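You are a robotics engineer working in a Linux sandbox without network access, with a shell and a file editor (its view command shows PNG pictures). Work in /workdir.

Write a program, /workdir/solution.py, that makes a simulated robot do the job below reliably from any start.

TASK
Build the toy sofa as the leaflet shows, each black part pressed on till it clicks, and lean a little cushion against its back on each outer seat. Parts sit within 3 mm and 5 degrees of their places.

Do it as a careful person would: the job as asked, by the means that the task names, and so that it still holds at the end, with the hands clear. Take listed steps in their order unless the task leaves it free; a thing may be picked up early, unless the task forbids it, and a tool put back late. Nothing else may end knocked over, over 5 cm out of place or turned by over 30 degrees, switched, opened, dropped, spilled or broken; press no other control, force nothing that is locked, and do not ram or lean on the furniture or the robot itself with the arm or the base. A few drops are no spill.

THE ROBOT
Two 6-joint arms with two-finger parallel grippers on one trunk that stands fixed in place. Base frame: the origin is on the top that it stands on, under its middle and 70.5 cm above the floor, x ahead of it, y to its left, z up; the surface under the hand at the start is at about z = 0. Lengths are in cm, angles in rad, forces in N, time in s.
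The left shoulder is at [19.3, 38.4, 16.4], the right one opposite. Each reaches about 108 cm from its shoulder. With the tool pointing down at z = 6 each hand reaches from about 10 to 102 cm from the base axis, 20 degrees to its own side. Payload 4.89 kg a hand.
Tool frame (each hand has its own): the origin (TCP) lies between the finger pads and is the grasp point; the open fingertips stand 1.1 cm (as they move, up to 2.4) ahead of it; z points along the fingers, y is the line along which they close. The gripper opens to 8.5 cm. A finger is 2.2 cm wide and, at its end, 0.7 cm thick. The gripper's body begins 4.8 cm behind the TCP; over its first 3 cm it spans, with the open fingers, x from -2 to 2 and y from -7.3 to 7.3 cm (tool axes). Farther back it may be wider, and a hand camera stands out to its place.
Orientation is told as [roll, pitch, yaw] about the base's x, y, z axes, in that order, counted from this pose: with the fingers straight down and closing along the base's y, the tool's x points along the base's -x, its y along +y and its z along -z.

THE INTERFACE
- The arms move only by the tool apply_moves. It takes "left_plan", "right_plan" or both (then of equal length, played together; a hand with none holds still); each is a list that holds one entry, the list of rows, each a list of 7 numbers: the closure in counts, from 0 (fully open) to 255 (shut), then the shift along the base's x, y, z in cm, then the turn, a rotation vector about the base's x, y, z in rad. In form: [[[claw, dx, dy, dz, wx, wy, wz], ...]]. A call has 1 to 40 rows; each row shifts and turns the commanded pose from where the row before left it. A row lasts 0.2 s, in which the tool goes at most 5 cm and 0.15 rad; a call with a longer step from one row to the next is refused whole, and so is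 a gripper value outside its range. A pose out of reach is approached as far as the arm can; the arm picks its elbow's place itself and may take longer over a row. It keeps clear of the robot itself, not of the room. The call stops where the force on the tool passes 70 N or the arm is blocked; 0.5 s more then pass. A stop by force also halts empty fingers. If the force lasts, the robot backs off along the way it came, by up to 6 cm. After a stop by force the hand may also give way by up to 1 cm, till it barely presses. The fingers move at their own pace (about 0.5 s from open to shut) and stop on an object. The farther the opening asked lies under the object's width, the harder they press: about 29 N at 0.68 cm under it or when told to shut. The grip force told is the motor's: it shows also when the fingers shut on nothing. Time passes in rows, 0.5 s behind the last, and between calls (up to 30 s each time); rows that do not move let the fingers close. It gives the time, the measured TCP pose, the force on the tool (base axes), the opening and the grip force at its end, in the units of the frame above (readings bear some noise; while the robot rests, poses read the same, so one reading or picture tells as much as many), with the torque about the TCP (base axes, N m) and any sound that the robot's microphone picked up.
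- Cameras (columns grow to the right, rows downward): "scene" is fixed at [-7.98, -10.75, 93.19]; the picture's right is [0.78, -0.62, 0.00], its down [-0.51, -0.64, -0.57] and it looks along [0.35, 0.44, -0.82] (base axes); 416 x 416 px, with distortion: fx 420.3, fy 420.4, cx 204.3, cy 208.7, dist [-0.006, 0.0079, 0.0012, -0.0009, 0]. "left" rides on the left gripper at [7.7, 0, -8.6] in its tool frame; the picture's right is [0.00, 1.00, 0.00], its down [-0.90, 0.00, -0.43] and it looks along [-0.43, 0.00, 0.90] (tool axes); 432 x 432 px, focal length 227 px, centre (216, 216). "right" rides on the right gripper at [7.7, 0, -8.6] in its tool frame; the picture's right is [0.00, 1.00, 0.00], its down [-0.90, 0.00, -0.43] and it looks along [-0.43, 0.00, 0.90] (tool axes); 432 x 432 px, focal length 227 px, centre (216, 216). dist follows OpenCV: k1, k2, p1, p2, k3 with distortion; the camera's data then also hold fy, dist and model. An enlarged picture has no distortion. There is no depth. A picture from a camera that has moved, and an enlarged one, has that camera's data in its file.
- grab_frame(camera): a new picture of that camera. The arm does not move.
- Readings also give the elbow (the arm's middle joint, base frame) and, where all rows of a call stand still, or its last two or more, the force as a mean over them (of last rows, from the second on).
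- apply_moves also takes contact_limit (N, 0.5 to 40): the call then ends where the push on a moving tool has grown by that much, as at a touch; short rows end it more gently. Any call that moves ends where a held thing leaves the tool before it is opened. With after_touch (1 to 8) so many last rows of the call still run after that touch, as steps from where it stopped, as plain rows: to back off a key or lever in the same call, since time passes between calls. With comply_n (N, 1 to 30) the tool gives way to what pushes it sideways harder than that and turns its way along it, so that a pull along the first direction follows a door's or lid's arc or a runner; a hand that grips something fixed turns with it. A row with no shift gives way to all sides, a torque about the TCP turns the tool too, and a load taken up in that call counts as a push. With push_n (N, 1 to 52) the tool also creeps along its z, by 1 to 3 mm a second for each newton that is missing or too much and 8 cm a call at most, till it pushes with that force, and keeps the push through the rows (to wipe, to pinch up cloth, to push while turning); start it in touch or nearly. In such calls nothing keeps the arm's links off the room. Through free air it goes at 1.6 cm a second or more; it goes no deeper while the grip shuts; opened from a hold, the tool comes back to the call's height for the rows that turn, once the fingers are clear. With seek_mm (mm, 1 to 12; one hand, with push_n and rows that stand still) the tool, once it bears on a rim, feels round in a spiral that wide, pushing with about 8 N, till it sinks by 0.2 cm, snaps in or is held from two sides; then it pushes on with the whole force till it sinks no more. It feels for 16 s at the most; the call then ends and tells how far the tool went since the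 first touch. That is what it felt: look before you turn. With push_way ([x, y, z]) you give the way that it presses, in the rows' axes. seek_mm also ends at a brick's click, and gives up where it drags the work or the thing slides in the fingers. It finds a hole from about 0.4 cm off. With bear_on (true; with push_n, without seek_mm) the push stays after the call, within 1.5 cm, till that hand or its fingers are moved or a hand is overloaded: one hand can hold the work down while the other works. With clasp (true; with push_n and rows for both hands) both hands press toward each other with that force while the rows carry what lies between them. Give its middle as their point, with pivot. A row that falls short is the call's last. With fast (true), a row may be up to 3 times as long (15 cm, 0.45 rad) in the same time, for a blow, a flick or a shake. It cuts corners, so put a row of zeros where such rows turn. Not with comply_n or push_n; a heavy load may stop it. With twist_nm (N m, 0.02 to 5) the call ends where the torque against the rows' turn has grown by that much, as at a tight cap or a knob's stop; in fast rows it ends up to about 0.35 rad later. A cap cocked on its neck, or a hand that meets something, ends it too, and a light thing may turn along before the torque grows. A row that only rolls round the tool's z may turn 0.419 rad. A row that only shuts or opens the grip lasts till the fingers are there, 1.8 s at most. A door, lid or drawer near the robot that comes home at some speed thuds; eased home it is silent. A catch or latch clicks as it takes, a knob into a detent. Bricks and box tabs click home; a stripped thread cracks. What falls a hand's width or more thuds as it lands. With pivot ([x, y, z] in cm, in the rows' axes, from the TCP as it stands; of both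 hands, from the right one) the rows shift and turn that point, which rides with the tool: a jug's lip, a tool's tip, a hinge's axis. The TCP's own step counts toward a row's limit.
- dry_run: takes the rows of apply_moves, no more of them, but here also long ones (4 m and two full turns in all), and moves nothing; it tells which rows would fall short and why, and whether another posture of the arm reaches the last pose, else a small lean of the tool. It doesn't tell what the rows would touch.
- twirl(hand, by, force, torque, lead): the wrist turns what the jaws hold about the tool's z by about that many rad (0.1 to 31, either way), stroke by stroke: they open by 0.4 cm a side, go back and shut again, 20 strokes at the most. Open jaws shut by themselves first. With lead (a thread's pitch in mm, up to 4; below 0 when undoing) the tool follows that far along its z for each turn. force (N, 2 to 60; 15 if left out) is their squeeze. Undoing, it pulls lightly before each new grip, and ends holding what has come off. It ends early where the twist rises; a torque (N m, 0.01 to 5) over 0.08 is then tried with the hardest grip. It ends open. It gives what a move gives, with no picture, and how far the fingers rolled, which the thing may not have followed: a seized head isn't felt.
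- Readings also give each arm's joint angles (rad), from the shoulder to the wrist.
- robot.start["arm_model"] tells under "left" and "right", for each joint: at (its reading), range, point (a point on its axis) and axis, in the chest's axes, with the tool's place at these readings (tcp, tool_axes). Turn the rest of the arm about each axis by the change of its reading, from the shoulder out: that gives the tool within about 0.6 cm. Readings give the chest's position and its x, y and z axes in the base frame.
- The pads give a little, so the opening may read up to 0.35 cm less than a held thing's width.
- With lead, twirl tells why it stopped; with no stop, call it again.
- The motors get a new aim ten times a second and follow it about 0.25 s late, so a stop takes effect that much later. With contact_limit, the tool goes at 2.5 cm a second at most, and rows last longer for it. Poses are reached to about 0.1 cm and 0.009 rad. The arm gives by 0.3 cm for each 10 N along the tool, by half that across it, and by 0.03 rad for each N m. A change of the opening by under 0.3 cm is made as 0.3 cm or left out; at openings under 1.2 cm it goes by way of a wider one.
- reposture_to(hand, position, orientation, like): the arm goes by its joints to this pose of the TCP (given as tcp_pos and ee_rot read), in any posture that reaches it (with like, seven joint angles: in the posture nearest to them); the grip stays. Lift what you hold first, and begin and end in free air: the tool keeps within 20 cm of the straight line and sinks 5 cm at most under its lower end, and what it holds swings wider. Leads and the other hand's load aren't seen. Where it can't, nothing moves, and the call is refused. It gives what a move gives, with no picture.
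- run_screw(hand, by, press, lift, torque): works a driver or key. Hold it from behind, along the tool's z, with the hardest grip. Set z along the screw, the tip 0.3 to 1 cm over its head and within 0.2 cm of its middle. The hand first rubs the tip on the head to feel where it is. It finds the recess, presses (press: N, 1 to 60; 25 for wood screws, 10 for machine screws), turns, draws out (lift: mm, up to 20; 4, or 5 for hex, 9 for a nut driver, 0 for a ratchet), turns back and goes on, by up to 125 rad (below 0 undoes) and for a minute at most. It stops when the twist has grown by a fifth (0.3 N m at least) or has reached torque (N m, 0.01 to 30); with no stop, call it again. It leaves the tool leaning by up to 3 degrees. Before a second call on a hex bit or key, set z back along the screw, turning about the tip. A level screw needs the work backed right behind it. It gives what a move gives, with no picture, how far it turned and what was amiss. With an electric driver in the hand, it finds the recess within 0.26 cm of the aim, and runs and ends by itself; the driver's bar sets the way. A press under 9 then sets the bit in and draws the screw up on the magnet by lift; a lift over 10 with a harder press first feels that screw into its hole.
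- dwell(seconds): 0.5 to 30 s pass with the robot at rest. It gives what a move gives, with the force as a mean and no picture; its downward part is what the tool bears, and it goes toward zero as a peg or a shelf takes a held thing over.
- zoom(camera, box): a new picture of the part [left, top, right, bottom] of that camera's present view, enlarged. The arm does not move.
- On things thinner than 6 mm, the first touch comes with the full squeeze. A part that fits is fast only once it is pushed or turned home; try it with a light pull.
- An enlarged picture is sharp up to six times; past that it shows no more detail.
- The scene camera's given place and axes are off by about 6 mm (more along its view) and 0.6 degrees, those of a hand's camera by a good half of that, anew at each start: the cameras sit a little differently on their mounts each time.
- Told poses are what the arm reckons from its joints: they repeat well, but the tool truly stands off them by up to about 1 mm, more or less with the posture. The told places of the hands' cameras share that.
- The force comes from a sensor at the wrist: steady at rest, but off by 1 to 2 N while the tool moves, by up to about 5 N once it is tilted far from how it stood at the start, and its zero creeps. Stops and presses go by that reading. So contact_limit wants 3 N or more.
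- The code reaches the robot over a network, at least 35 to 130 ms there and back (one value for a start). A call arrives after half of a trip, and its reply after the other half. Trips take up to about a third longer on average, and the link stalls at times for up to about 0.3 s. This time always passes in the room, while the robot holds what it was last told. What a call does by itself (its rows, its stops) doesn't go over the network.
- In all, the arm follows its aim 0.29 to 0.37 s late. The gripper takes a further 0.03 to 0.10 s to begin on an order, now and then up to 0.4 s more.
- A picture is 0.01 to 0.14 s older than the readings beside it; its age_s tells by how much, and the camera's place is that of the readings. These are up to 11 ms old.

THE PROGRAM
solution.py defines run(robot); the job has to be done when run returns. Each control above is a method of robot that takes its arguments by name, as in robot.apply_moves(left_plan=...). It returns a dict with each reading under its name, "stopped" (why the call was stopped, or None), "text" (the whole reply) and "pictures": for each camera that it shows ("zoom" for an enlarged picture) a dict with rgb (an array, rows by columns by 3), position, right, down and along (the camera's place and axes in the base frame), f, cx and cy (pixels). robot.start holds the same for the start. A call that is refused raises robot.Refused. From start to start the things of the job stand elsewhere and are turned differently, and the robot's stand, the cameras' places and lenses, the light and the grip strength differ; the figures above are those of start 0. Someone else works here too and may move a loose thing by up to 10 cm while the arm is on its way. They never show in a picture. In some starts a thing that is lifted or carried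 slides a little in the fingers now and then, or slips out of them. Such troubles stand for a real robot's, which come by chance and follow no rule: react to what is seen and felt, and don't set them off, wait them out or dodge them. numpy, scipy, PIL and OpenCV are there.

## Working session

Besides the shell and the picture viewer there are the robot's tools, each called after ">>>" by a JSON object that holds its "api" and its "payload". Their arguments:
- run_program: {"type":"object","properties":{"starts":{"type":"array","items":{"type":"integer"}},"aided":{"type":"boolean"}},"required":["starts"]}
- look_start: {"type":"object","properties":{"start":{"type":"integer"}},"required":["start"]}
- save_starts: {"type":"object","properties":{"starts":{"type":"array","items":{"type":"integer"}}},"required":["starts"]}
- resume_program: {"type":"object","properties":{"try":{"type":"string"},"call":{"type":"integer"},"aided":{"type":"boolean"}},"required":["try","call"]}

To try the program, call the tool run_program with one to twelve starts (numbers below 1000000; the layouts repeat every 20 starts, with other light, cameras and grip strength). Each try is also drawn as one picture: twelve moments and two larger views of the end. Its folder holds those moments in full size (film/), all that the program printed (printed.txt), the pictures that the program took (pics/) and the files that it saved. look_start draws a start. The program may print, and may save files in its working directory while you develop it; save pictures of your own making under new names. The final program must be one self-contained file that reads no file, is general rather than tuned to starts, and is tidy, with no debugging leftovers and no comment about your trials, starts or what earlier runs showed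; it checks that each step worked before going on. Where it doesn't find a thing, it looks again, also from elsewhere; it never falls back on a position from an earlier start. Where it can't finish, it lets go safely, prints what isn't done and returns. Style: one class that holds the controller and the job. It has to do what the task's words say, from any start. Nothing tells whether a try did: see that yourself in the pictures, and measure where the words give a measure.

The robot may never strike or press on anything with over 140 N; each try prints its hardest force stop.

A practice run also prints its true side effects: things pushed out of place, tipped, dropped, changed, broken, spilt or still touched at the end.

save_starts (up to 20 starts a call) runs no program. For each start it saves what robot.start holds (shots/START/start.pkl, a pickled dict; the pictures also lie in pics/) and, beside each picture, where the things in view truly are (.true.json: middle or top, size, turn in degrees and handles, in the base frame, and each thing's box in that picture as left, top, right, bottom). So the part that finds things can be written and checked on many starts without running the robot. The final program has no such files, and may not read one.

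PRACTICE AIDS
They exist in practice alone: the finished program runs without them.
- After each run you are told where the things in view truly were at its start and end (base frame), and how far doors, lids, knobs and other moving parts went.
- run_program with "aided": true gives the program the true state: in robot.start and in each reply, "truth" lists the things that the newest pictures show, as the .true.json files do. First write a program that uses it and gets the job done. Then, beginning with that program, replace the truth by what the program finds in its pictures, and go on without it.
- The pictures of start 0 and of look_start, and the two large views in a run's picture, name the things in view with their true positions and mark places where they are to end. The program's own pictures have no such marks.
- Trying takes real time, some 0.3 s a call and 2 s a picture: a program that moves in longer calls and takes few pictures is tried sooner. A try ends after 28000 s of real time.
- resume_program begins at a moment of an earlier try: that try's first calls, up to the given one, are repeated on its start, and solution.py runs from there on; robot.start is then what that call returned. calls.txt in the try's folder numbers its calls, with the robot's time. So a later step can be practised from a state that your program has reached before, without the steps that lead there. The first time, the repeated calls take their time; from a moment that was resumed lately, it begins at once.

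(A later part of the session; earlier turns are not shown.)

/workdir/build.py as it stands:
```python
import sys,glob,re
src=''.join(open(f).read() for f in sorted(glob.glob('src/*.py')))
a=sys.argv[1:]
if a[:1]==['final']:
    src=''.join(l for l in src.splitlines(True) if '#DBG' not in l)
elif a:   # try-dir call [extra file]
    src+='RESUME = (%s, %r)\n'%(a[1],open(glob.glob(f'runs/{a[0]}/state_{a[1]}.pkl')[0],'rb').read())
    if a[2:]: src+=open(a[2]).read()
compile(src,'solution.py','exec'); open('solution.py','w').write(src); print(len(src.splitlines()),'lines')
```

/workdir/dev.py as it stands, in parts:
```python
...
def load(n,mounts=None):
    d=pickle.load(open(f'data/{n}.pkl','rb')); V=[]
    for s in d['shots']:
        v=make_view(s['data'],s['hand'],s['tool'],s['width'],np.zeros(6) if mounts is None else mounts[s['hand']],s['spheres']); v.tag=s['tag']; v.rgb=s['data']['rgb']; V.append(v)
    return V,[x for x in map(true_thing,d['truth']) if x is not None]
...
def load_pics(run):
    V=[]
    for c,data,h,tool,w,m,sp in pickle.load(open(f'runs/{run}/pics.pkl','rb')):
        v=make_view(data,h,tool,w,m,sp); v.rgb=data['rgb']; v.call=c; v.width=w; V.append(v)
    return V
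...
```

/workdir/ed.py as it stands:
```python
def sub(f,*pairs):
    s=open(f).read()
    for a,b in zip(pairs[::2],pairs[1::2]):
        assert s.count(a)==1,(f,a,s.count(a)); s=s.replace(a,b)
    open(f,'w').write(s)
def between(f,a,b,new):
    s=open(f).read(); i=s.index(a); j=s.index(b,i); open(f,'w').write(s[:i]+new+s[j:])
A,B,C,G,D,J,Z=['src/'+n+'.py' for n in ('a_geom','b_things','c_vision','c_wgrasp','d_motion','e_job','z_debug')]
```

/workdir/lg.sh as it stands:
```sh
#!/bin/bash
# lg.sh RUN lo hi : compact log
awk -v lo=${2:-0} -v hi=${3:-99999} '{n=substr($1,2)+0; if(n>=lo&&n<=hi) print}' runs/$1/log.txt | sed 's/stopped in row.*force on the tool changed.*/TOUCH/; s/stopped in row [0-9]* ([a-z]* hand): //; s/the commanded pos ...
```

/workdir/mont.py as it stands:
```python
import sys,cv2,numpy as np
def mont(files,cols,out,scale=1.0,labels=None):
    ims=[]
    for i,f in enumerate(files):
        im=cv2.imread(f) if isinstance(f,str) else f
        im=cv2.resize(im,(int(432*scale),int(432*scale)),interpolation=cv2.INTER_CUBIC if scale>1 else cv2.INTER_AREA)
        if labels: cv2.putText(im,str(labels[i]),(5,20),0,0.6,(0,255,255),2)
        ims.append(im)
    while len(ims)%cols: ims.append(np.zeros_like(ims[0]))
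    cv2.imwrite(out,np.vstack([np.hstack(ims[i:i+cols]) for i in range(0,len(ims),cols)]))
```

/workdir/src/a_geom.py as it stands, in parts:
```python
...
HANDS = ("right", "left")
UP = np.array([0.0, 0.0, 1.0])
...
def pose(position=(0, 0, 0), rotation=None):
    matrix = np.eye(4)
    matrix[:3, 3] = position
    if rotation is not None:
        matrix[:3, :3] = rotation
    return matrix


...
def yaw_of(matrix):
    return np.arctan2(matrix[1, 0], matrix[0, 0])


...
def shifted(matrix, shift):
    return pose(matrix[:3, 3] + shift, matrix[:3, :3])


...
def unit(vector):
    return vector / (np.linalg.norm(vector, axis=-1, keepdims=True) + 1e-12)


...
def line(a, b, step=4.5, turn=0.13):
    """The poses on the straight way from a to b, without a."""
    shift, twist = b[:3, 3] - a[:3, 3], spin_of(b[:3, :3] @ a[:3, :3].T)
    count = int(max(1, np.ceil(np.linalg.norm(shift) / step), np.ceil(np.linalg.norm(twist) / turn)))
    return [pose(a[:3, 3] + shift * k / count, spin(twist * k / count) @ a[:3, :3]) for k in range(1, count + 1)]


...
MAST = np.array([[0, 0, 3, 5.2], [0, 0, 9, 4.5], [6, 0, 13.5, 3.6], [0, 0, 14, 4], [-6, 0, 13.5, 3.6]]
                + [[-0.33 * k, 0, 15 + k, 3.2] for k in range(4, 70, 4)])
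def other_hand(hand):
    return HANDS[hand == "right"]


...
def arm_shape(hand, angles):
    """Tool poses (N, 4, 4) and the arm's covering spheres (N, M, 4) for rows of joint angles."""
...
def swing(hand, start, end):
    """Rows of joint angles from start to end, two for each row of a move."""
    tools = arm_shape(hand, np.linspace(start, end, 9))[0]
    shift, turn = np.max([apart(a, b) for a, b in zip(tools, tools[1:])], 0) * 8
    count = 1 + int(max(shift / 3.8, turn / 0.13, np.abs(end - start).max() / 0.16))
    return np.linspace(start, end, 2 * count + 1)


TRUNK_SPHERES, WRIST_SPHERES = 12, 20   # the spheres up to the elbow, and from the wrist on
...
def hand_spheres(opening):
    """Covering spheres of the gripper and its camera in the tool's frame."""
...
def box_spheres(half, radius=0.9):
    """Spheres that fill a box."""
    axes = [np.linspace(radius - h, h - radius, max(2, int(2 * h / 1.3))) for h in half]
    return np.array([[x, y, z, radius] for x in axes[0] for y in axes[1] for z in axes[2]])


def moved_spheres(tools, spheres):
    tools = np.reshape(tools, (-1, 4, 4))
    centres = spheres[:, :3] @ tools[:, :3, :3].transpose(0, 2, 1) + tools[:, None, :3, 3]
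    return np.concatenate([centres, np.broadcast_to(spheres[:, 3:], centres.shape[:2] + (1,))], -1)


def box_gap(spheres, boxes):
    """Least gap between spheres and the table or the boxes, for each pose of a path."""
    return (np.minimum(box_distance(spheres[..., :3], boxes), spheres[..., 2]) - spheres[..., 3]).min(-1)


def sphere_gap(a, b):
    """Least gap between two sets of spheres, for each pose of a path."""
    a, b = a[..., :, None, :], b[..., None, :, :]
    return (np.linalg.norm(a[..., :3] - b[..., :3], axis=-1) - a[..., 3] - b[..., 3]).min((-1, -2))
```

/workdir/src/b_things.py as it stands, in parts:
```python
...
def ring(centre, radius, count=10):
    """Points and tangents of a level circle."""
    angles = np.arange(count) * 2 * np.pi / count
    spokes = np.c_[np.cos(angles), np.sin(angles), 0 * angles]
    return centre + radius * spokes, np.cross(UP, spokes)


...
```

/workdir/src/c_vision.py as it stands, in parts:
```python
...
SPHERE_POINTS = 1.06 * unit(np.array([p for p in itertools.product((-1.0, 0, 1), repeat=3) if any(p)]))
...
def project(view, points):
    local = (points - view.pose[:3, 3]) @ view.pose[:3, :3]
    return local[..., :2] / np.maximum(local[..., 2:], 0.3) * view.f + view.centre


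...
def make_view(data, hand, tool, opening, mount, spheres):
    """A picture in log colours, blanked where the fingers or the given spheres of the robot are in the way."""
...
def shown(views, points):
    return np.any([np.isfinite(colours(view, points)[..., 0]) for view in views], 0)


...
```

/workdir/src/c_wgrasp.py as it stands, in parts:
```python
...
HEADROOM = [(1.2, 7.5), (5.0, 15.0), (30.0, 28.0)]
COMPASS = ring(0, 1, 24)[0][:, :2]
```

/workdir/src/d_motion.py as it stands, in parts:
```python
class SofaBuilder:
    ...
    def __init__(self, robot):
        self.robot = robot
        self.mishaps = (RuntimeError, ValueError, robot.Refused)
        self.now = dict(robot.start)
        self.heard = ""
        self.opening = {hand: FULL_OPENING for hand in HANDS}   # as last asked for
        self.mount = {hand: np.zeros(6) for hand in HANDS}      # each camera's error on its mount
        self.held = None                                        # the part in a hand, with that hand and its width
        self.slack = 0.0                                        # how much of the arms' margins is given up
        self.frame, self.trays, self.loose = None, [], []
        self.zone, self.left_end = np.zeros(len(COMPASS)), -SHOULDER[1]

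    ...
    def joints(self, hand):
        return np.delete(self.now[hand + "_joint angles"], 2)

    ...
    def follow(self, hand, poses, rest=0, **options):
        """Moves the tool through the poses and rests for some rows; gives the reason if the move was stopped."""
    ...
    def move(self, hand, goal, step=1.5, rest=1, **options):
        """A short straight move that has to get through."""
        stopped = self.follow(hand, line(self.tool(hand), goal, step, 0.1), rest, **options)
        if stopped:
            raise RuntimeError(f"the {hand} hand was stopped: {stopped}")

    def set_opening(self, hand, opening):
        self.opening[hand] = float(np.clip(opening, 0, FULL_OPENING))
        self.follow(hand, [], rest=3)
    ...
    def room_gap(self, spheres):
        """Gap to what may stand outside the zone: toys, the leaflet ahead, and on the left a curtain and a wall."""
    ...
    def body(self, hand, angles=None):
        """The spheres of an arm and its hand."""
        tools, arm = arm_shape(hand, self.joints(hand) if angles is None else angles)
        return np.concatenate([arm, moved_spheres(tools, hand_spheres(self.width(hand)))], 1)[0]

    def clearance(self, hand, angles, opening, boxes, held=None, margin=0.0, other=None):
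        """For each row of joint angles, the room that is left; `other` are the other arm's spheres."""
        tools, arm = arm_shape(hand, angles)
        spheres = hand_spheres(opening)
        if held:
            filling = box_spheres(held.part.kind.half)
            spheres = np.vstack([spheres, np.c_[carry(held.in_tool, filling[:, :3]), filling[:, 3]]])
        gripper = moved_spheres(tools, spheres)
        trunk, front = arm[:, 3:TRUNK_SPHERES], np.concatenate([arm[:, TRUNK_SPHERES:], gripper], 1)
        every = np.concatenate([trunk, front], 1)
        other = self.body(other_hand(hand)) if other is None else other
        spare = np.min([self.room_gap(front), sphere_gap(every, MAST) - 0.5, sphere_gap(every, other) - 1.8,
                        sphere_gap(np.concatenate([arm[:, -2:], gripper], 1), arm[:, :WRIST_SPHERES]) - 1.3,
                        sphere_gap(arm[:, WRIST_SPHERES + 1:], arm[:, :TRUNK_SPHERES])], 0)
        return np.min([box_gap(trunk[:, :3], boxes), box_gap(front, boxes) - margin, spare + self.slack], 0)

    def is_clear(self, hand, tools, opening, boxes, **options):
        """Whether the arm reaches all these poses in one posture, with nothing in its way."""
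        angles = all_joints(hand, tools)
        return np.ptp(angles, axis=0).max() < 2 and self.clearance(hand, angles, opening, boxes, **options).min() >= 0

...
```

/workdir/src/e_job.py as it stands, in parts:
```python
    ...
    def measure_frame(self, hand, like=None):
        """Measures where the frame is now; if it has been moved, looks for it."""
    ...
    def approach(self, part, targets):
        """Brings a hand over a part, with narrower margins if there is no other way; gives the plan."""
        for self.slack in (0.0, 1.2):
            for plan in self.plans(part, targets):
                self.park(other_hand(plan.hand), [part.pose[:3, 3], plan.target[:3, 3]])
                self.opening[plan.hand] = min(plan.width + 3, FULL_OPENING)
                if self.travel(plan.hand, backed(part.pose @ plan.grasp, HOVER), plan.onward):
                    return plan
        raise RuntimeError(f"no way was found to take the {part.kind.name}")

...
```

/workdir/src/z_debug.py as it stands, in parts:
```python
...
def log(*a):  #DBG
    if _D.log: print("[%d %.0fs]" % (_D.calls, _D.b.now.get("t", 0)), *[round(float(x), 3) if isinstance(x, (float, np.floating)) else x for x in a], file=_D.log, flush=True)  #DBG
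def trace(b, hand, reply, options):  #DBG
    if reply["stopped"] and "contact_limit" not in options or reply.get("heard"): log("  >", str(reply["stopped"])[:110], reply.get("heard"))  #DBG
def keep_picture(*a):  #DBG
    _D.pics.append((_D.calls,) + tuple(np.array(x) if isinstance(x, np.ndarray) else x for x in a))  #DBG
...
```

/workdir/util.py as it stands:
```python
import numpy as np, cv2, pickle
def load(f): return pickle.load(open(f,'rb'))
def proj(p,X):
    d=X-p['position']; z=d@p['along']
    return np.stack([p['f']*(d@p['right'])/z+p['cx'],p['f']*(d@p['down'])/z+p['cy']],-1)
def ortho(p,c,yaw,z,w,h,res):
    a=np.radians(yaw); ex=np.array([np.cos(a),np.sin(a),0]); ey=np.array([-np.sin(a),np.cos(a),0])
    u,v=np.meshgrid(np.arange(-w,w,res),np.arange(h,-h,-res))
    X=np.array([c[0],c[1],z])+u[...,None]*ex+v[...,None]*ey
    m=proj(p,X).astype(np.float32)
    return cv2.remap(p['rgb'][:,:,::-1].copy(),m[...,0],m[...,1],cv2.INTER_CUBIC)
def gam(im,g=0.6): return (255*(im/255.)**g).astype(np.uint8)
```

View /workdir/runs/015_start8/film.png

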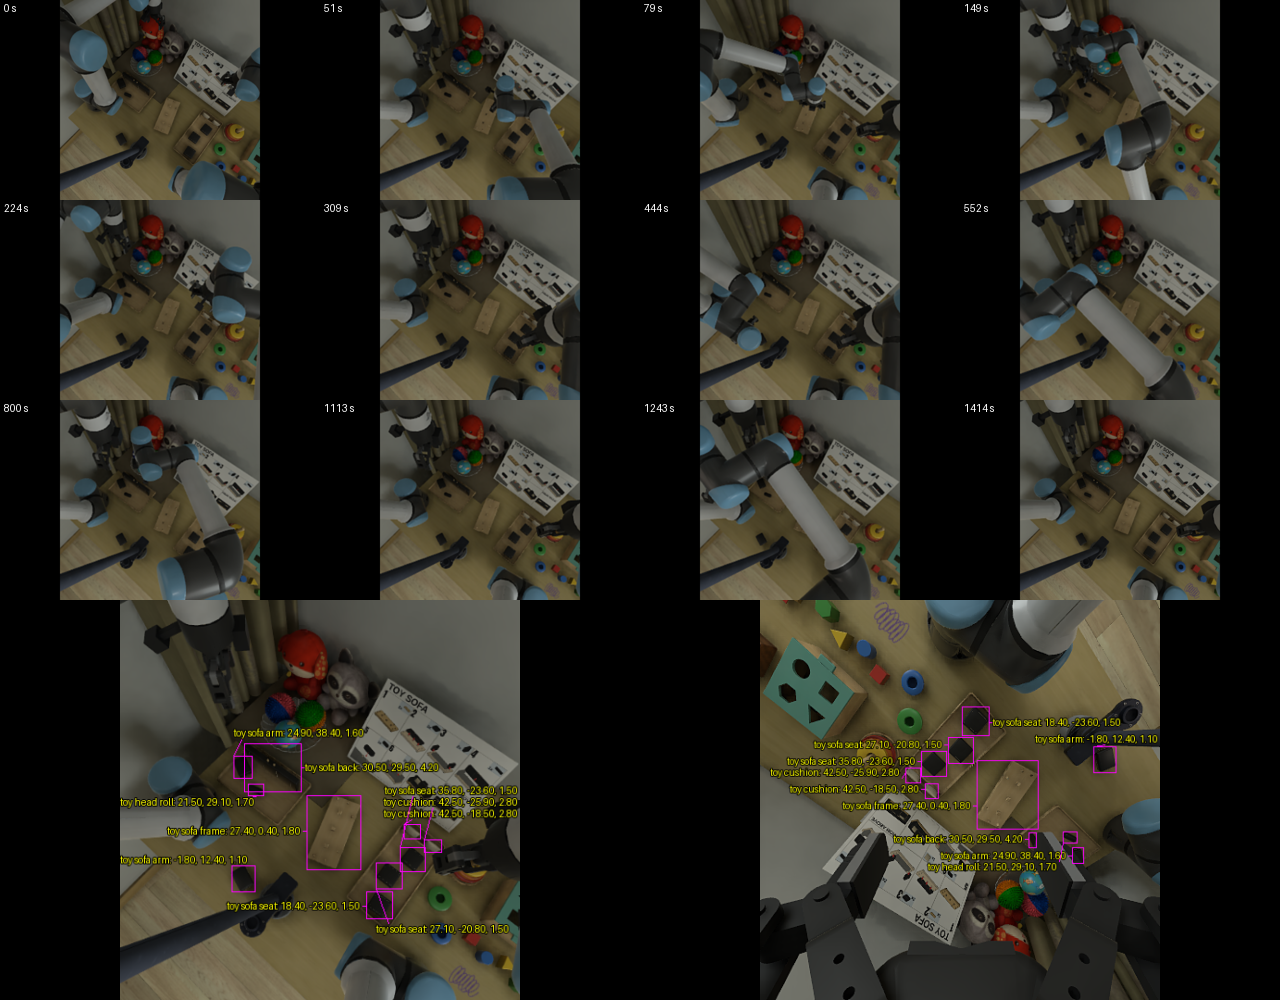

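```bash
cd /workdir && ls runs/015_start8 runs/015_start8/film; sed -n 86,90p runs/015_start8/calls.txt | cut -c1-300; sed -n 278,290p runs/015_start7/calls.txt | cut -c1-300;  ./lg.sh 015_start7 287 400 200 | grep -v stock | head -50
```

```text
runs/015_start8:
calls.txt
film
film.png
log.txt
pics
pics.pkl
printed.txt
solution.py

runs/015_start8/film:
00_0s.png
01_51s.png
02_79s.png
03_149s.png
04_224s.png
05_309s.png
06_444s.png
07_552s.png
08_800s.png
09_1113s.png
10_1243s.png
11_1414s.png
86 192.4 s dry_run
87 196.8 s apply_moves
88 197.2 s dry_run
89 202.4 s apply_moves
90 202.6 s grab_frame
278 541.7 s dry_run
279 544.4 s apply_moves
280 544.5 s dry_run
281 546.1 s apply_moves
282 546.1 s zoom
283 546.4 s dry_run
284 548.0 s apply_moves
285 548.2 s dry_run
286 550.5 s apply_moves
287 550.7 s dry_run
288 551.6 s apply_moves
289 551.7 s dry_run
290 556.1 s apply_moves
[288 552s] > the arm was blocked (upper arm on something outside); one
[288 552s] MISHAP the left hand was stopped on its way: the arm was blocked (upper arm on something outside); e measured one 
[291 556s] check frame 253.4 0.8 [-0.09 -0.08 -0.01] 1.797 [0.05 0.02 0. ]
[303 578s] tray [(0.54, array([29.16, 19.8 ]), 5.399999999999999), (0.39, array([26.76, 19.5 ]), 5.399999999999999)]
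[303 578s] tray [(0.52, array([23.52, 72.22]), 93.60000000000001), (0.37, array([28.32, 68.02]), 3.6)]
[303 578s] ===== head roll
[305 593s] > the arm was blocked (upper arm on something outside); one
[305 593s] MISHAP the left hand was stopped on its way: the arm was blocked (upper arm on something outside); e measured one 
[305 593s] ===== head roll
[307 594s] > the arm was blocked (upper arm on something outside); one
[307 594s] MISHAP the left hand was stopped on its way: the arm was blocked (upper arm on something outside); e measured one 
[310 597s] check frame 253.6 0.78 [-0.11 -0.34 -0.01] 2.791 [0.04 0.02 0. ]
[322 618s] tray [(0.54, array([29.26, 19.6 ]), 5.399999999999999), (0.35, array([25.06, 19.3 ]), 5.399999999999999)]
[322 618s] tray [(0.47, array([23.62, 72.02]), 93.60000000000001), (0.28, array([28.42, 67.82]), 3.6)]
[322 618s] ===== head roll
[324 635s] > the arm was blocked (upper arm on something outside); one
[324 635s] MISHAP the left hand was stopped on its way: the arm was blocked (upper arm on something outside); e measured one 
[324 635s] ===== head roll
[329 639s] > the arm was blocked (upper arm on something outside); one
[329 639s] MISHAP the left hand was stopped on its way: the arm was blocked (upper arm on something outside); e measured one 
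[329 639s] ===== head roll
[331 640s] > the arm was blocked (upper arm on something outside); one
[331 640s] MISHAP the left hand was stopped on its way: the arm was blocked (upper arm on something outside); e measured one 
[334 644s] check frame 253.6 0.77 [-0.24 -0.34 -0.01] 2.852 [0.05 0.02 0. ]
[346 664s] tray [(0.59, array([29.06, 19.7 ]), 5.399999999999999), (0.43, array([26.66, 19.4 ]), 5.399999999999999)]
[346 664s] tray [(0.48, array([23.42, 72.12]), 93.60000000000001), (0.35, array([28.22, 67.92]), 3.6)]
[346 664s] ===== head roll
[351 685s] > the arm was blocked (upper arm on something outside); ne
[351 685s] MISHAP the left hand was stopped on its way: the arm was blocked (upper arm on something outside); e measured one 
[351 685s] RESULT head roll, left cushion, right cushion
[353 691s] end; cpu 154.857 pics 87
```

View /workdir/runs/015_start7/film.png

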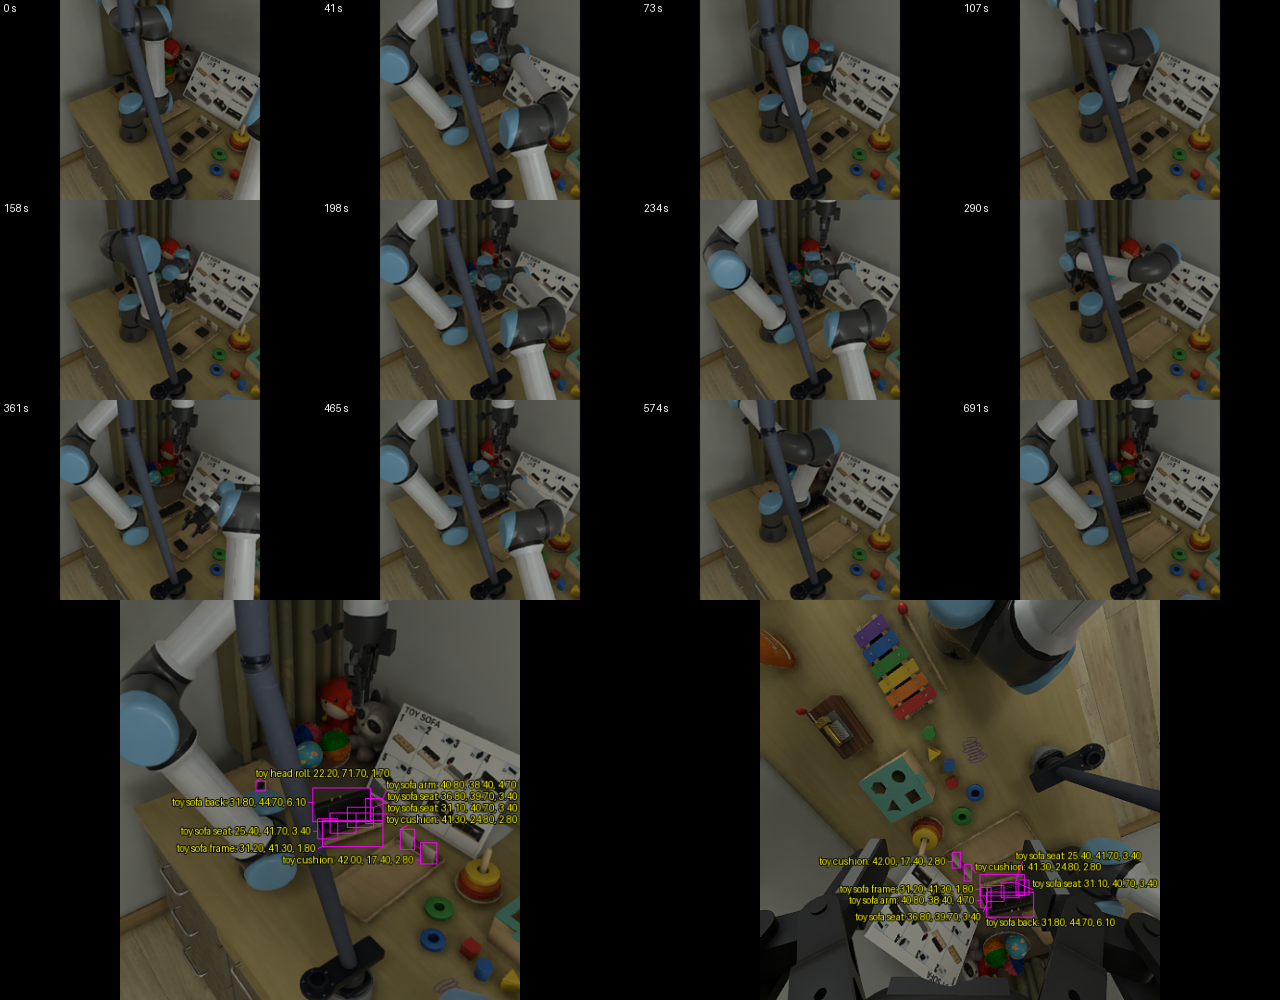

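```bash
cd /workdir && python3 - <<'E'
exec(open('ed.py').read())
sub(Z,'log("  >", str(reply["stopped"])[:110], reply.get("heard"))','log("  >", str(reply["stopped"])[:110], reply.get("heard"), b.joints(hand) if "blocked" in str(reply["stopped"]) else "")')
E
cat > solution.py <<'E'
import numpy as np
def run(robot):
    s=robot.start
    print(s['text'][:900])
    for h in('left','right'): print(h,s[h+'_joint angles'],s[h+'_tcp_pos'],s[h+'_elbow'])
E
```

```text
(no output)
```

>>> {"api": "resume_program", "payload": {"try": "015_start8", "call": 87}}

```text
start 8: the program ran to its end; ended at 197 s after 0 calls; force stops 0; side effects: none; picture: runs/016_start8/film.png
truly, at the start (base frame, cm): toy sofa frame middle [27.4, 0.4, 1.8], turned -162.0 degrees; toy cushion middle [42.5, -18.5, 2.8], turned -90.0 degrees; toy cushion middle [42.5, -25.9, 2.8], turned -90.0 degrees; toy sofa seat middle [18.4, -23.6, 1.5], turned -86.0 degrees; toy sofa seat middle [27.1, -20.8, 1.5], turned -89.0 degrees; toy sofa seat middle [35.8, -23.6, 1.5], turned -92.0 degrees; toy sofa arm middle [24.9, 38.4, 1.6], turned 157.0 degrees; toy sofa arm middle [-1.8, 12.4, 1.1], turned -19.0 degrees; toy sofa back middle [30.5, 29.5, 4.2], turned -87.0 degrees; toy head roll middle [21.5, 29.1, 1.7], turned -73.0 degrees; red plush dog middle [66.7, 45.6, 10.3]; grey plush raccoon middle [66.9, 27.6, 9.0]; green and orange spiky ball middle [52.9, 31.9, 5.9], turned 11.0 degrees; toy sofa leaflet middle [60.8, -7.2, 13.3], turned -91.0 degrees; pink and blue spiky ball middle [48.5, 41.9, 5.9], turned 13.0 degrees; teal fish ball middle [42.8, 33.4, 5.2], turned -90.0 degrees
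truly, at the end (base frame, cm): toy sofa frame middle [27.4, 0.4, 1.8], turned -162.0 degrees; toy cushion middle [42.5, -18.5, 2.8], turned -90.0 degrees; toy cushion middle [42.5, -25.9, 2.8], turned -90.0 degrees; toy sofa seat middle [18.4, -23.6, 1.5], turned -86.0 degrees; toy sofa seat middle [27.1, -20.8, 1.5], turned -89.0 degrees; toy sofa seat middle [35.8, -23.6, 1.5], turned -92.0 degrees; toy sofa arm middle [24.9, 38.4, 1.6], turned 157.0 degrees; toy sofa arm middle [-1.8, 12.4, 1.1], turned -19.0 degrees; toy sofa back middle [30.5, 29.5, 4.2], turned -87.0 degrees; toy head roll middle [21.5, 29.1, 1.7], turned -73.0 degrees
t: 196.8
left_tcp_pos: [-18.41, 29.96, 46.65]
left_ee_rot: [0.012, 0.499, -2.33]
left_wrist_force: [-0.9, -0.4, 0.9]
left_wrist_torque: [0.04, -0.03, -0.01]
left_grip_width: 8.53
left_finger_force: 0.1
left_joint angles: [2.229, -0.216, 0.0, 1.401, 0.689, 1.63, -0.089]
left_elbow: [11.0, 49.7, 57.9]
right_tcp_pos: [18.0, -21.22, 55.38]
right_ee_rot: [-0.005, 0.001, 1.049]
right_wrist_force: [0.5, 0.6, 0.4]
right_wrist_torque: [-0.09, 0.06, -0.02]
right_grip_width: 8.53
right_finger_force: 0.0
right_joint angles: [0.459, -0.485, 0.0, 1.346, 0.862, 1.576, -0.59]
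right_elbow: [-12.11, -50.1, 54.02]
left joints allow a turn about the tool's z of: [2.967, -3.142]
the left upper arm leant on something, up to 31 N
chest position: [0.0, 0.0, 16.4]
chest axes: [[1.0, 0.0, 0.0001], [0.0, 1.0, 0.0001], [-0.0001, -0.0001, 1.0]]
stops so far: 1
stopped in row 19 (left hand): the arm was blocked; the 
left [2.229, -0.216, 0.0, 1.401, 0.689, 1.63, -0.089] [-18.41, 29.96, 46.65] [11.0, 49.7, 57.9]
right [0.459, -0.485, 0.0, 1.346, 0.862, 1.576, -0.59] [18.0, -21.22, 55.38] [-12.11, -50.1, 54.02]
```

```bash
cd /workdir && cat > t15.py <<'E'
exec(open('dev.py').read())
import re
out=[]
for run in sys.argv[1:]:
  for c,data,h,tool,w,m,sp in pickle.load(open(f'runs/{run}/pics.pkl','rb')):
    v=make_view(data,h,tool,w,m,sp[:0]); n=len(sp)-WRIST_SPHERES-len(MAST)
    for S in (sp[:12],sp[n:n+12]):
        d=(S[4,:3]-v.pose[:3,3])@v.pose[:3,2]
        if d>8 and shown([v],S[4,:3]+3*SPHERE_POINTS).mean()>.6:
            out.append((unit(v.pose[:3,3]-S[4,:3])[2],run,c,v,S,data))
out.sort(key=lambda e:e[0]); print([(round(e[0],2),e[1],e[2]) for e in out]); ims=[]
for e in out[:8]:
    _,run,c,v,S,data=e; im=cv2.resize(gam(data['rgb'][:,:,::-1].copy(),.6),(432,432)); k=432/data['rgb'].shape[0]
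    for s in S[:8]:
        t=unit(v.pose[:3,3]-s[:3]); a=unit(np.cross(t,[.3,.2,.9])); b=np.cross(t,a); an=np.linspace(0,6.283,60)[:,None]; D=np.linalg.norm(v.pose[:3,3]-s[:3])
        P=s[:3]+t*s[3]**2/D+s[3]*np.sqrt(max(1-s[3]**2/D**2,0))*(np.cos(an)*a+np.sin(an)*b)
        cv2.polylines(im,[(project(v,P)*k).clip(-3000,3000).astype(np.int32)],False,(0,0,255),1)
    cv2.putText(im,'%s %d'%(run,c),(4,16),0,.5,(0,255,255),1); ims.append(im)
while len(ims)%4: ims.append(ims[0]*0)
cv2.imwrite('v/a.png',np.vstack([np.hstack(ims[k:k+4]) for k in range(0,len(ims),4)]))
E
python3 t15.py 015_start7 015_start8 014_start0 | cut -c1-600; cat start0/pics/000_scene.json | head -c 700
```

```text
[(0.7, '015_start8', 58), (0.86, '014_start0', 48), (0.87, '015_start8', 53), (0.88, '015_start8', 422), (0.88, '015_start8', 297), (0.88, '015_start8', 606), (0.88, '015_start8', 356), (0.88, '015_start8', 120), (0.88, '015_start8', 540), (0.88, '015_start8', 481), (0.88, '015_start8', 238), (0.88, '015_start8', 179), (0.98, '015_start8', 50), (0.99, '015_start8', 374), (0.99, '015_start8', 558)]
{"position": [-7.98, -10.75, 93.19], "right": [0.7823, -0.6229, 0.0], "down": [-0.5126, -0.6438, -0.5681], "along": [0.3539, 0.4444, -0.823], "f": 420.3, "cx": 204.3, "cy": 208.7, "fy": 420.4, "dist": [-0.006, 0.0079, 0.0012, -0.0009, 0], "model": "radial", "age_s": 0.07}
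```

View /workdir/v/a.png

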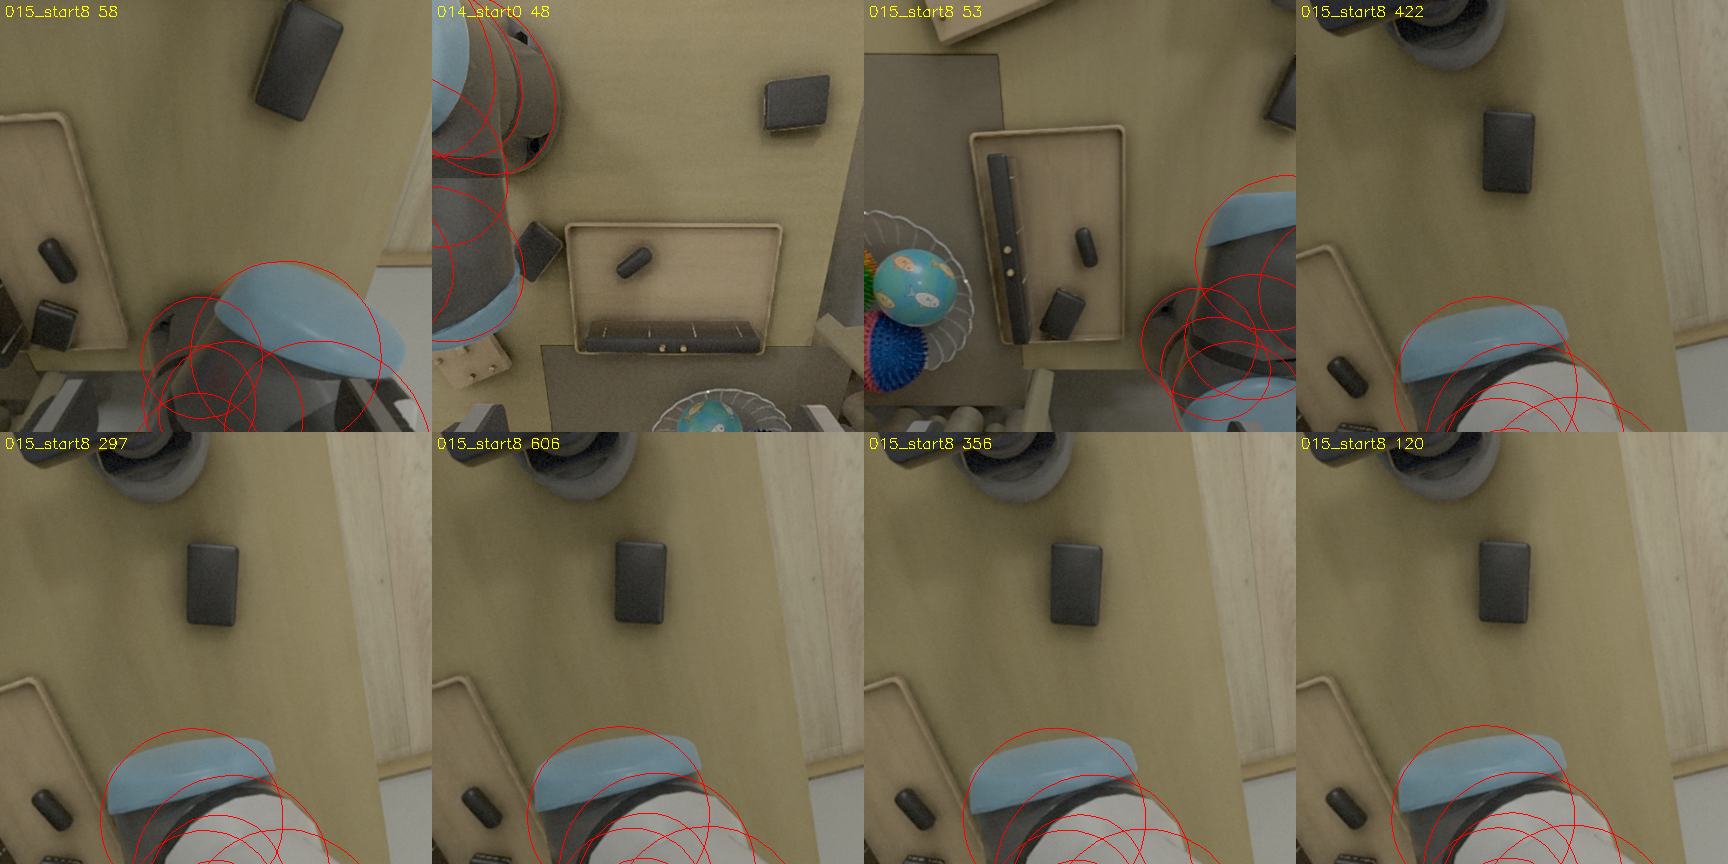

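```bash
cd /workdir && python3 - <<'E'
exec(open('ed.py').read())
sub(Z,'def keep_picture','''    for l in reply["text"].splitlines():  #DBG
        if "leant" in l or "struck" in l or "touch" in l and "arm" in l: log("  !!", l[:120], b.joints(hand))  #DBG
def keep_picture''')
E
cat > x3.py <<'E'
def resumed(b):
    h='left'
    def go(q):
        A=swing(h,b.joints(h),np.array(q)); A=np.linspace(A[0],A[-1],max(len(A)*2,4))
        r=b.follow(h,list(arm_shape(h,A)[0][1:]),rest=2); print(np.round(q[:3],2),'->',np.round(b.joints(h)[:3],3),str(r)[:80]); return r
    print(b.frame.pose[:3,3],np.degrees(yaw_of(b.frame.pose)),b.joints(h))
    t=b.tool(h); b.follow(h,line(t,shifted(t,20*UP)),rest=1)
    roll=b.joints(h)[5]
    for lift in (-0.5,-0.25,0,0.25):
        el=1.4-lift
        go([0.3,lift,el,lift+el,1.57,roll])
        for pan in np.arange(-0.5,-1.7,-0.15):
            if go([pan,lift,el,lift+el,1.57,roll]): break
        go([0.3,lift,el,lift+el,1.57,roll])
        b.measure_frame(h); print('frame',b.frame.pose[:3,3],np.degrees(yaw_of(b.frame.pose)))
        t=b.tool(h); b.follow(h,line(t,shifted(t,(35-t[2,3])*UP)),rest=1)
E
python3 build.py 015_start7 277 x3.py
```

```text
1722 lines
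```

>>> {"api": "resume_program", "payload": {"try": "015_start7", "call": 277}}

```text
start 7: the program ran to its end; ended at 831 s after 71 calls; force stops 0; side effects: none; picture: runs/017_start7/film.png
truly, at the start (base frame, cm): toy sofa frame middle [32.1, 42.7, 1.8], turned 2.0 degrees; toy cushion middle [41.3, 24.8, 2.8], turned -85.0 degrees; toy cushion middle [42.0, 17.4, 2.8], turned -85.0 degrees; toy sofa seat middle [17.8, 17.5, 1.5], turned -81.0 degrees; toy sofa seat middle [26.2, 21.1, 1.5], turned -84.0 degrees; toy sofa seat middle [35.1, 19.1, 1.5], turned -87.0 degrees; toy sofa arm middle [19.6, 80.6, 2.8], turned -79.0 degrees; toy sofa arm middle [9.4, 58.4, 1.1], turned 156.0 degrees; toy sofa back middle [28.6, 72.6, 4.2], turned -87.0 degrees; toy head roll middle [22.2, 71.7, 1.7], turned 45.0 degrees; yellow stacking ring middle [45.0, 2.5, 6.1], turned -90.0 degrees; orange stacking ring middle [45.0, 2.5, 4.3], turned -90.0 degrees; red stacking ring middle [45.0, 2.5, 2.5], turned -90.0 degrees; ring stacker middle [45.0, 2.5, 7.2], turned -90.0 degrees; shape sorter lid middle [41.3, -16.5, 8.9], turned to -0.0 degrees (shut 0.0, open 115.0); pink and blue spiky ball middle [48.5, 81.9, 5.9], turned 13.0 degrees
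truly, at the end (base frame, cm): toy sofa frame middle [32.0, 42.0, 1.8], turned -3.0 degrees; toy cushion middle [41.3, 24.8, 2.8], turned -85.0 degrees; toy cushion middle [42.0, 17.4, 2.8], turned -85.0 degrees; toy sofa seat middle [31.9, 41.4, 3.4], turned 177.0 degrees; toy sofa seat middle [37.7, 41.1, 3.4], turned -3.0 degrees; toy sofa seat middle [26.1, 41.7, 3.4], turned -3.0 degrees; toy sofa arm middle [22.0, 41.4, 4.7], turned -3.0 degrees; toy sofa arm middle [41.9, 40.4, 4.7], turned 177.0 degrees; toy sofa back middle [32.1, 45.5, 6.1], turned -3.0 degrees; toy head roll middle [22.2, 71.7, 1.7], turned 45.0 degrees; teal fish ball middle [42.8, 73.4, 5.2], turned -90.0 degrees; tray of sofa arms middle [23.7, 72.3, 0.7], turned -87.0 degrees; toy sofa leaflet middle [60.5, 31.3, 13.3], turned -85.0 degrees; green and orange spiky ball middle [52.9, 71.9, 5.9], turned 11.0 degrees; tray of sofa seats middle [29.2, 20.0, 0.8], turned -85.0 degrees
truly, parts that move: shape sorter lid turns from 0 (shut) to 115 (open) degrees: -0 at the start, -0 to -0 on the way, -0 at the end; left birch drawer slides from 0 (shut) to 304 (open) mm: 0 at the start, 0 to 0 on the way, 0 at the end; top grey drawer slides from 0 (shut) to 296 (open) mm: 0 at the start, 0 to 0 on the way, 0 at the end; middle grey drawer slides from 0 (shut) to 296 (open) mm: 0 at the start, 0 to 0 on the way, 0 at the end
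[32.13 42.52  1.6 ] 2.3985718932497266 [-0.68 -0.58  2.53  1.94  1.58  2.5 ]
[ 0.3 -0.5  1.9] -> [ 0.3 -0.5  1.9] None
[-0.5 -0.5  1.9] -> [-0.51 -0.5   1.9 ] None
[-0.65 -0.5   1.9 ] -> [-0.65 -0.49  1.9 ] None
[-0.8 -0.5  1.9] -> [-0.8 -0.5  1.9] None
[-0.95 -0.5   1.9 ] -> [-0.95 -0.5   1.9 ] None
[-1.1 -0.5  1.9] -> [-1.1 -0.5  1.9] None
[-1.25 -0.5   1.9 ] -> [-1.25 -0.5   1.9 ] None
[-1.4 -0.5  1.9] -> [-1.4 -0.5  1.9] None
[-1.55 -0.5   1.9 ] -> [-1.55 -0.5   1.9 ] None
[ 0.3 -0.5  1.9] -> [ 0.3 -0.5  1.9] None
frame [32.12 42.37  1.6 ] 1.445215525635742
[ 0.3  -0.25  1.65] -> [ 0.3  -0.25  1.65] None
[-0.5  -0.25  1.65] -> [-0.5  -0.25  1.65] None
[-0.65 -0.25  1.65] -> [-0.65 -0.25  1.65] None
[-0.8  -0.25  1.65] -> [-0.8  -0.25  1.65] None
[-0.95 -0.25  1.65] -> [-0.95 -0.25  1.65] None
[-1.1  -0.25  1.65] -> [-1.1  -0.25  1.65] None
[-1.25 -0.25  1.65] -> [-1.25 -0.25  1.65] None
[-1.4  -0.25  1.65] -> [-1.4  -0.25  1.65] None
[-1.55 -0.25  1.65] -> [-1.55 -0.25  1.66] stopped in row 11 (left hand): the arm was blocked (upper arm on something outsi
[ 0.3  -0.25  1.65] -> [ 0.3  -0.25  1.66] None
frame [32.   42.14  1.6 ] -0.36823018979733035
[0.3 0.  1.4] -> [0.3 0.  1.4] None
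[-0.5  0.   1.4] -> [-0.5  0.   1.4] None
[-0.65  0.    1.4 ] -> [-0.65 -0.    1.41] None
[-0.8  0.   1.4] -> [-0.8  0.   1.4] None
[-0.95  0.    1.4 ] -> [-0.95  0.    1.4 ] None
[-1.1  0.   1.4] -> [-1.1  0.   1.4] None
[-1.25  0.    1.4 ] -> [-1.25 -0.    1.4 ] None
[-1.4  0.   1.4] -> [-1.4 -0.   1.4] None
[-1.55  0.    1.4 ] -> [-1.55  0.    1.4 ] None
[0.3 0.  1.4] -> [0.3 0.  1.4] None
frame [31.9  41.88  1.6 ] -2.209619877645433
[0.3  0.25 1.15] -> [0.3  0.25 1.15] None
[-0.5   0.25  1.15] -> [-0.5   0.25  1.16] None
[-0.65  0.25  1.15] -> [-0.65  0.25  1.15] None
[-0.8   0.25  1.15] -> [-0.8   0.25  1.15] None
[-0.95  0.25  1.15] -> [-0.95  0.25  1.16] None
[-1.1   0.25  1.15] -> [-1.1   0.25  1.15] None
[-1.25  0.25  1.15] -> [-1.25  0.25  1.15] None
[-1.4   0.25  1.15] -> [-1.4   0.25  1.15] None
[-1.55  0.25  1.15] -> [-1.53  0.16  1.28] None
[0.3  0.25 1.15] -> [0.27 0.29 1.08] None
frame [31.96 41.9   1.6 ] -2.3780012828253505
```

```bash
cd /workdir && ./lg.sh 017_start7 0 999 200 | head -40; ls runs/017_start7/film
```

```text
[287 580s] !! the left upper arm leant on something, up to 51 N [-1.55 -0.5 1.9 1.4 1.57 2.5 ]
[288 589s] !! the left upper arm leant on something, up to 50 N [-0.41 -0.5 1.9 1.4 1.57 2.5 ]
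[292 598s] check frame 254.2 0.85 [-0.01 -0.14 -0.01] 0.954 [0.04 0.02 0. ]
[303 641s] > the arm was blocked (upper arm on something outside); ne [-1.55 -0.25 1.66 1.41 1.57 2.5 ]
[303 641s] !! the left upper arm leant on something, up to 62 N [-1.55 -0.25 1.66 1.41 1.57 2.5 ]
[304 649s] !! the left upper arm leant on something, up to 54 N [-0.64 -0.25 1.66 1.41 1.57 2.5 ]
[309 663s] check frame 255.4 0.86 [-0.12 -0.24 -0.01] 1.814 [0.05 0.02 0. ]
[321 713s] !! the left upper arm leant on something, up to 45 N [-1.55 0. 1.4 1.4 1.57 2.51]
[322 721s] !! the left upper arm leant on something, up to 46 N [-0.82 0. 1.4 1.4 1.57 2.51]
[327 740s] check frame 255.4 0.83 [-0.1 -0.25 -0.01] 1.842 [0.05 0.02 0. ]
[339 797s] !! the left upper arm leant on something, up to 4 N [-1.53 0.16 1.28 1.55 1.59 2.44]
[340 806s] !! the left upper arm leant on something, up to 28 N [-0.95 0.27 1.12 1.35 1.56 2.52]
[346 830s] check frame 253.8 0.79 [ 0.07 0.02 -0.01] 0.171 [0.05 0.02 0. ]
[347 831s] end; cpu 1.248 pics 4
00_0s.png
01_41s.png
02_73s.png
03_134s.png
04_168s.png
05_209s.png
06_260s.png
07_324s.png
08_418s.png
09_545s.png
10_688s.png
11_831s.png
```

```bash
cd /workdir
python3 - <<'E'
exec(open('ed.py').read())
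between(D,'''        tools, arm = arm_shape(hand, angles)
        spheres = hand_spheres(opening)''','    def is_clear','''        tools, arm = arm_shape(hand, angles)
        gripper = moved_spheres(tools, hand_spheres(opening))
        upper = arm[:, 3:TRUNK_SPHERES] + (0, 0, 0, UPPER_ARM_MARGIN)
        firm = [box_gap(upper[:, :3], boxes), self.left_end + 21 - (upper[..., 1] + upper[..., 3]).max(1)]
        if held:
            part = moved_spheres(tools @ held.in_tool, box_spheres(held.part.kind.half))
            gripper = np.concatenate([gripper, part], 1)
            firm.append(sphere_gap(part, upper))
        front = np.concatenate([arm[:, TRUNK_SPHERES:], gripper], 1)
        every = np.concatenate([arm[:, 3:], gripper], 1)
        other = self.body(other_hand(hand)) if other is None else other
        spare = [self.room_gap(front), sphere_gap(every, MAST) - 0.5, sphere_gap(every, other) - 1.8,
                 sphere_gap(np.concatenate([arm[:, -2:], gripper], 1), arm[:, :WRIST_SPHERES]) - 1.3,
                 sphere_gap(arm[:, WRIST_SPHERES + 1:], arm[:, :TRUNK_SPHERES])]
        spare += [10 * np.abs(angles[:, :3] - bump[:3]).max(1) - SLACK for bump in self.bumps[hand]]
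        return np.min(firm + [box_gap(front, boxes) - margin, np.min(spare, 0) + self.slack], 0)

''')
sub(D,'''COMPASS = ring(0, 1, 24)[0][:, :2]
''','''COMPASS = ring(0, 1, 24)[0][:, :2]
UPPER_ARM_MARGIN = 2.1
SLACK = 1.2         # how much of their margins the arms give up where there is no other way
''','''        self.slack = 0.0                                        # how much of the arms' margins is given up
''','''        self.slack = 0.0                                        # how much of the arms' margins is given up
        self.bumps = {hand: [] for hand in HANDS}               # postures in which an arm was blocked
''','''        if stopped:
            raise RuntimeError(f"the {hand} hand was stopped on its way: {stopped}")
''','''        if stopped:
            if "blocked" in stopped:
                self.bumps[hand].append(self.joints(hand))
            raise RuntimeError(f"the {hand} hand was stopped on its way: {stopped}")
''')
sub(J,'for self.slack in (0.0, 1.2):','for self.slack in (0.0, SLACK):')
E
./lg.sh 015_start8 36 50 330; cat t8.py
```

```text
[36 70s] calib left 0.857 [27.39 0.44 1.6 ] -162.432 [-0.07 -0.08 1.19] [ 0.05 -0. 0.02]
[39 79s] calib left 0.873 [27.39 0.43 1.6 ] -162.492 [-0.07 -0.08 1.19] [ 0.04 -0.01 0.07]
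[39 79s] calib shares [0.7927927927927928, 0.93, 0.9054054054054054, 0.9326923076923077]
[47 92s] stock [ 31. -21.57] cu2(42.5,-18.5,2.8)0.98 cu2(42.5,-25.9,2.8)0.97 se2(35.8,-23.6,1.5)0.94 se2(18.4,-23.6,1.5)0.81 ar0(26.7,-21.3,1.6)0.60 cu2(51.2,-4.7,2.8)0.61 cu1(52.7,-25.7,1.2)0.62
exec(open('t13.py').read().split("if __name__")[0])
for n in map(int,sys.argv[1:]):
    b=offline(n); out=[]; t0=time.time(); S=surroundings(n); near=[]
    S={k:v for k,v in S.items() if 'raccoon' not in k and 'dog' not in k}
    pts=np.vstack(list(S.values())); pts=np.c_[pts,np.zeros(len(pts))]
    for name,kind,seats in STEPS_:
        part=b.candidates(kind)[0]; s=name[0]+kind.name[:2]+':'
        for leg in range(4):
            targets=[b.frame.pose@x for x in seats]; b.slack=0; p=next(b.plans(part,targets),None)
            if p is None: b.slack=1.2; s+='SLACK'; p=next(b.plans(part,targets),None)
            if p is None: s+='NONE'; seat=seats[0]; break
            s+='%s%.0f/%.0f'%(p.hand[0].upper(),np.degrees(tilt_of(part.pose@p.grasp)),np.degrees(tilt_of(p.target@p.grasp)))
            tools=np.array([backed(p.onward[0],HOVER)]+p.onward); t,arm=arm_shape(p.hand,all_joints(p.hand,tools))
            g=min(sphere_gap(np.vstack([a[3:],h]),pts) for a,h in zip(arm,moved_spheres(t,hand_spheres(p.width+PLAY))))
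            s+='[%d]'%len(tools)
            if g<1.5: s+='!%.1f'%g
            k=[i for i,t in enumerate(targets) if t is p.target]
            if k: seat=seats[k[0]]; break
            part.pose=p.target
        b.loose=[t for t in b.loose if t is not part]; b.frame.riders.append((part,seat)); out.append(s); b.mark_zone()
    print(n,'%.0fs'%(time.time()-t0),*out,flush=True)Traceback (most recent call last):
  File "<stdin>", line 21, in <module>
  File "<string>", line 4, in sub
AssertionError: ('src/d_motion.py', 'COMPASS = ring(0, 1, 24)[0][:, :2]\n', 0)
```

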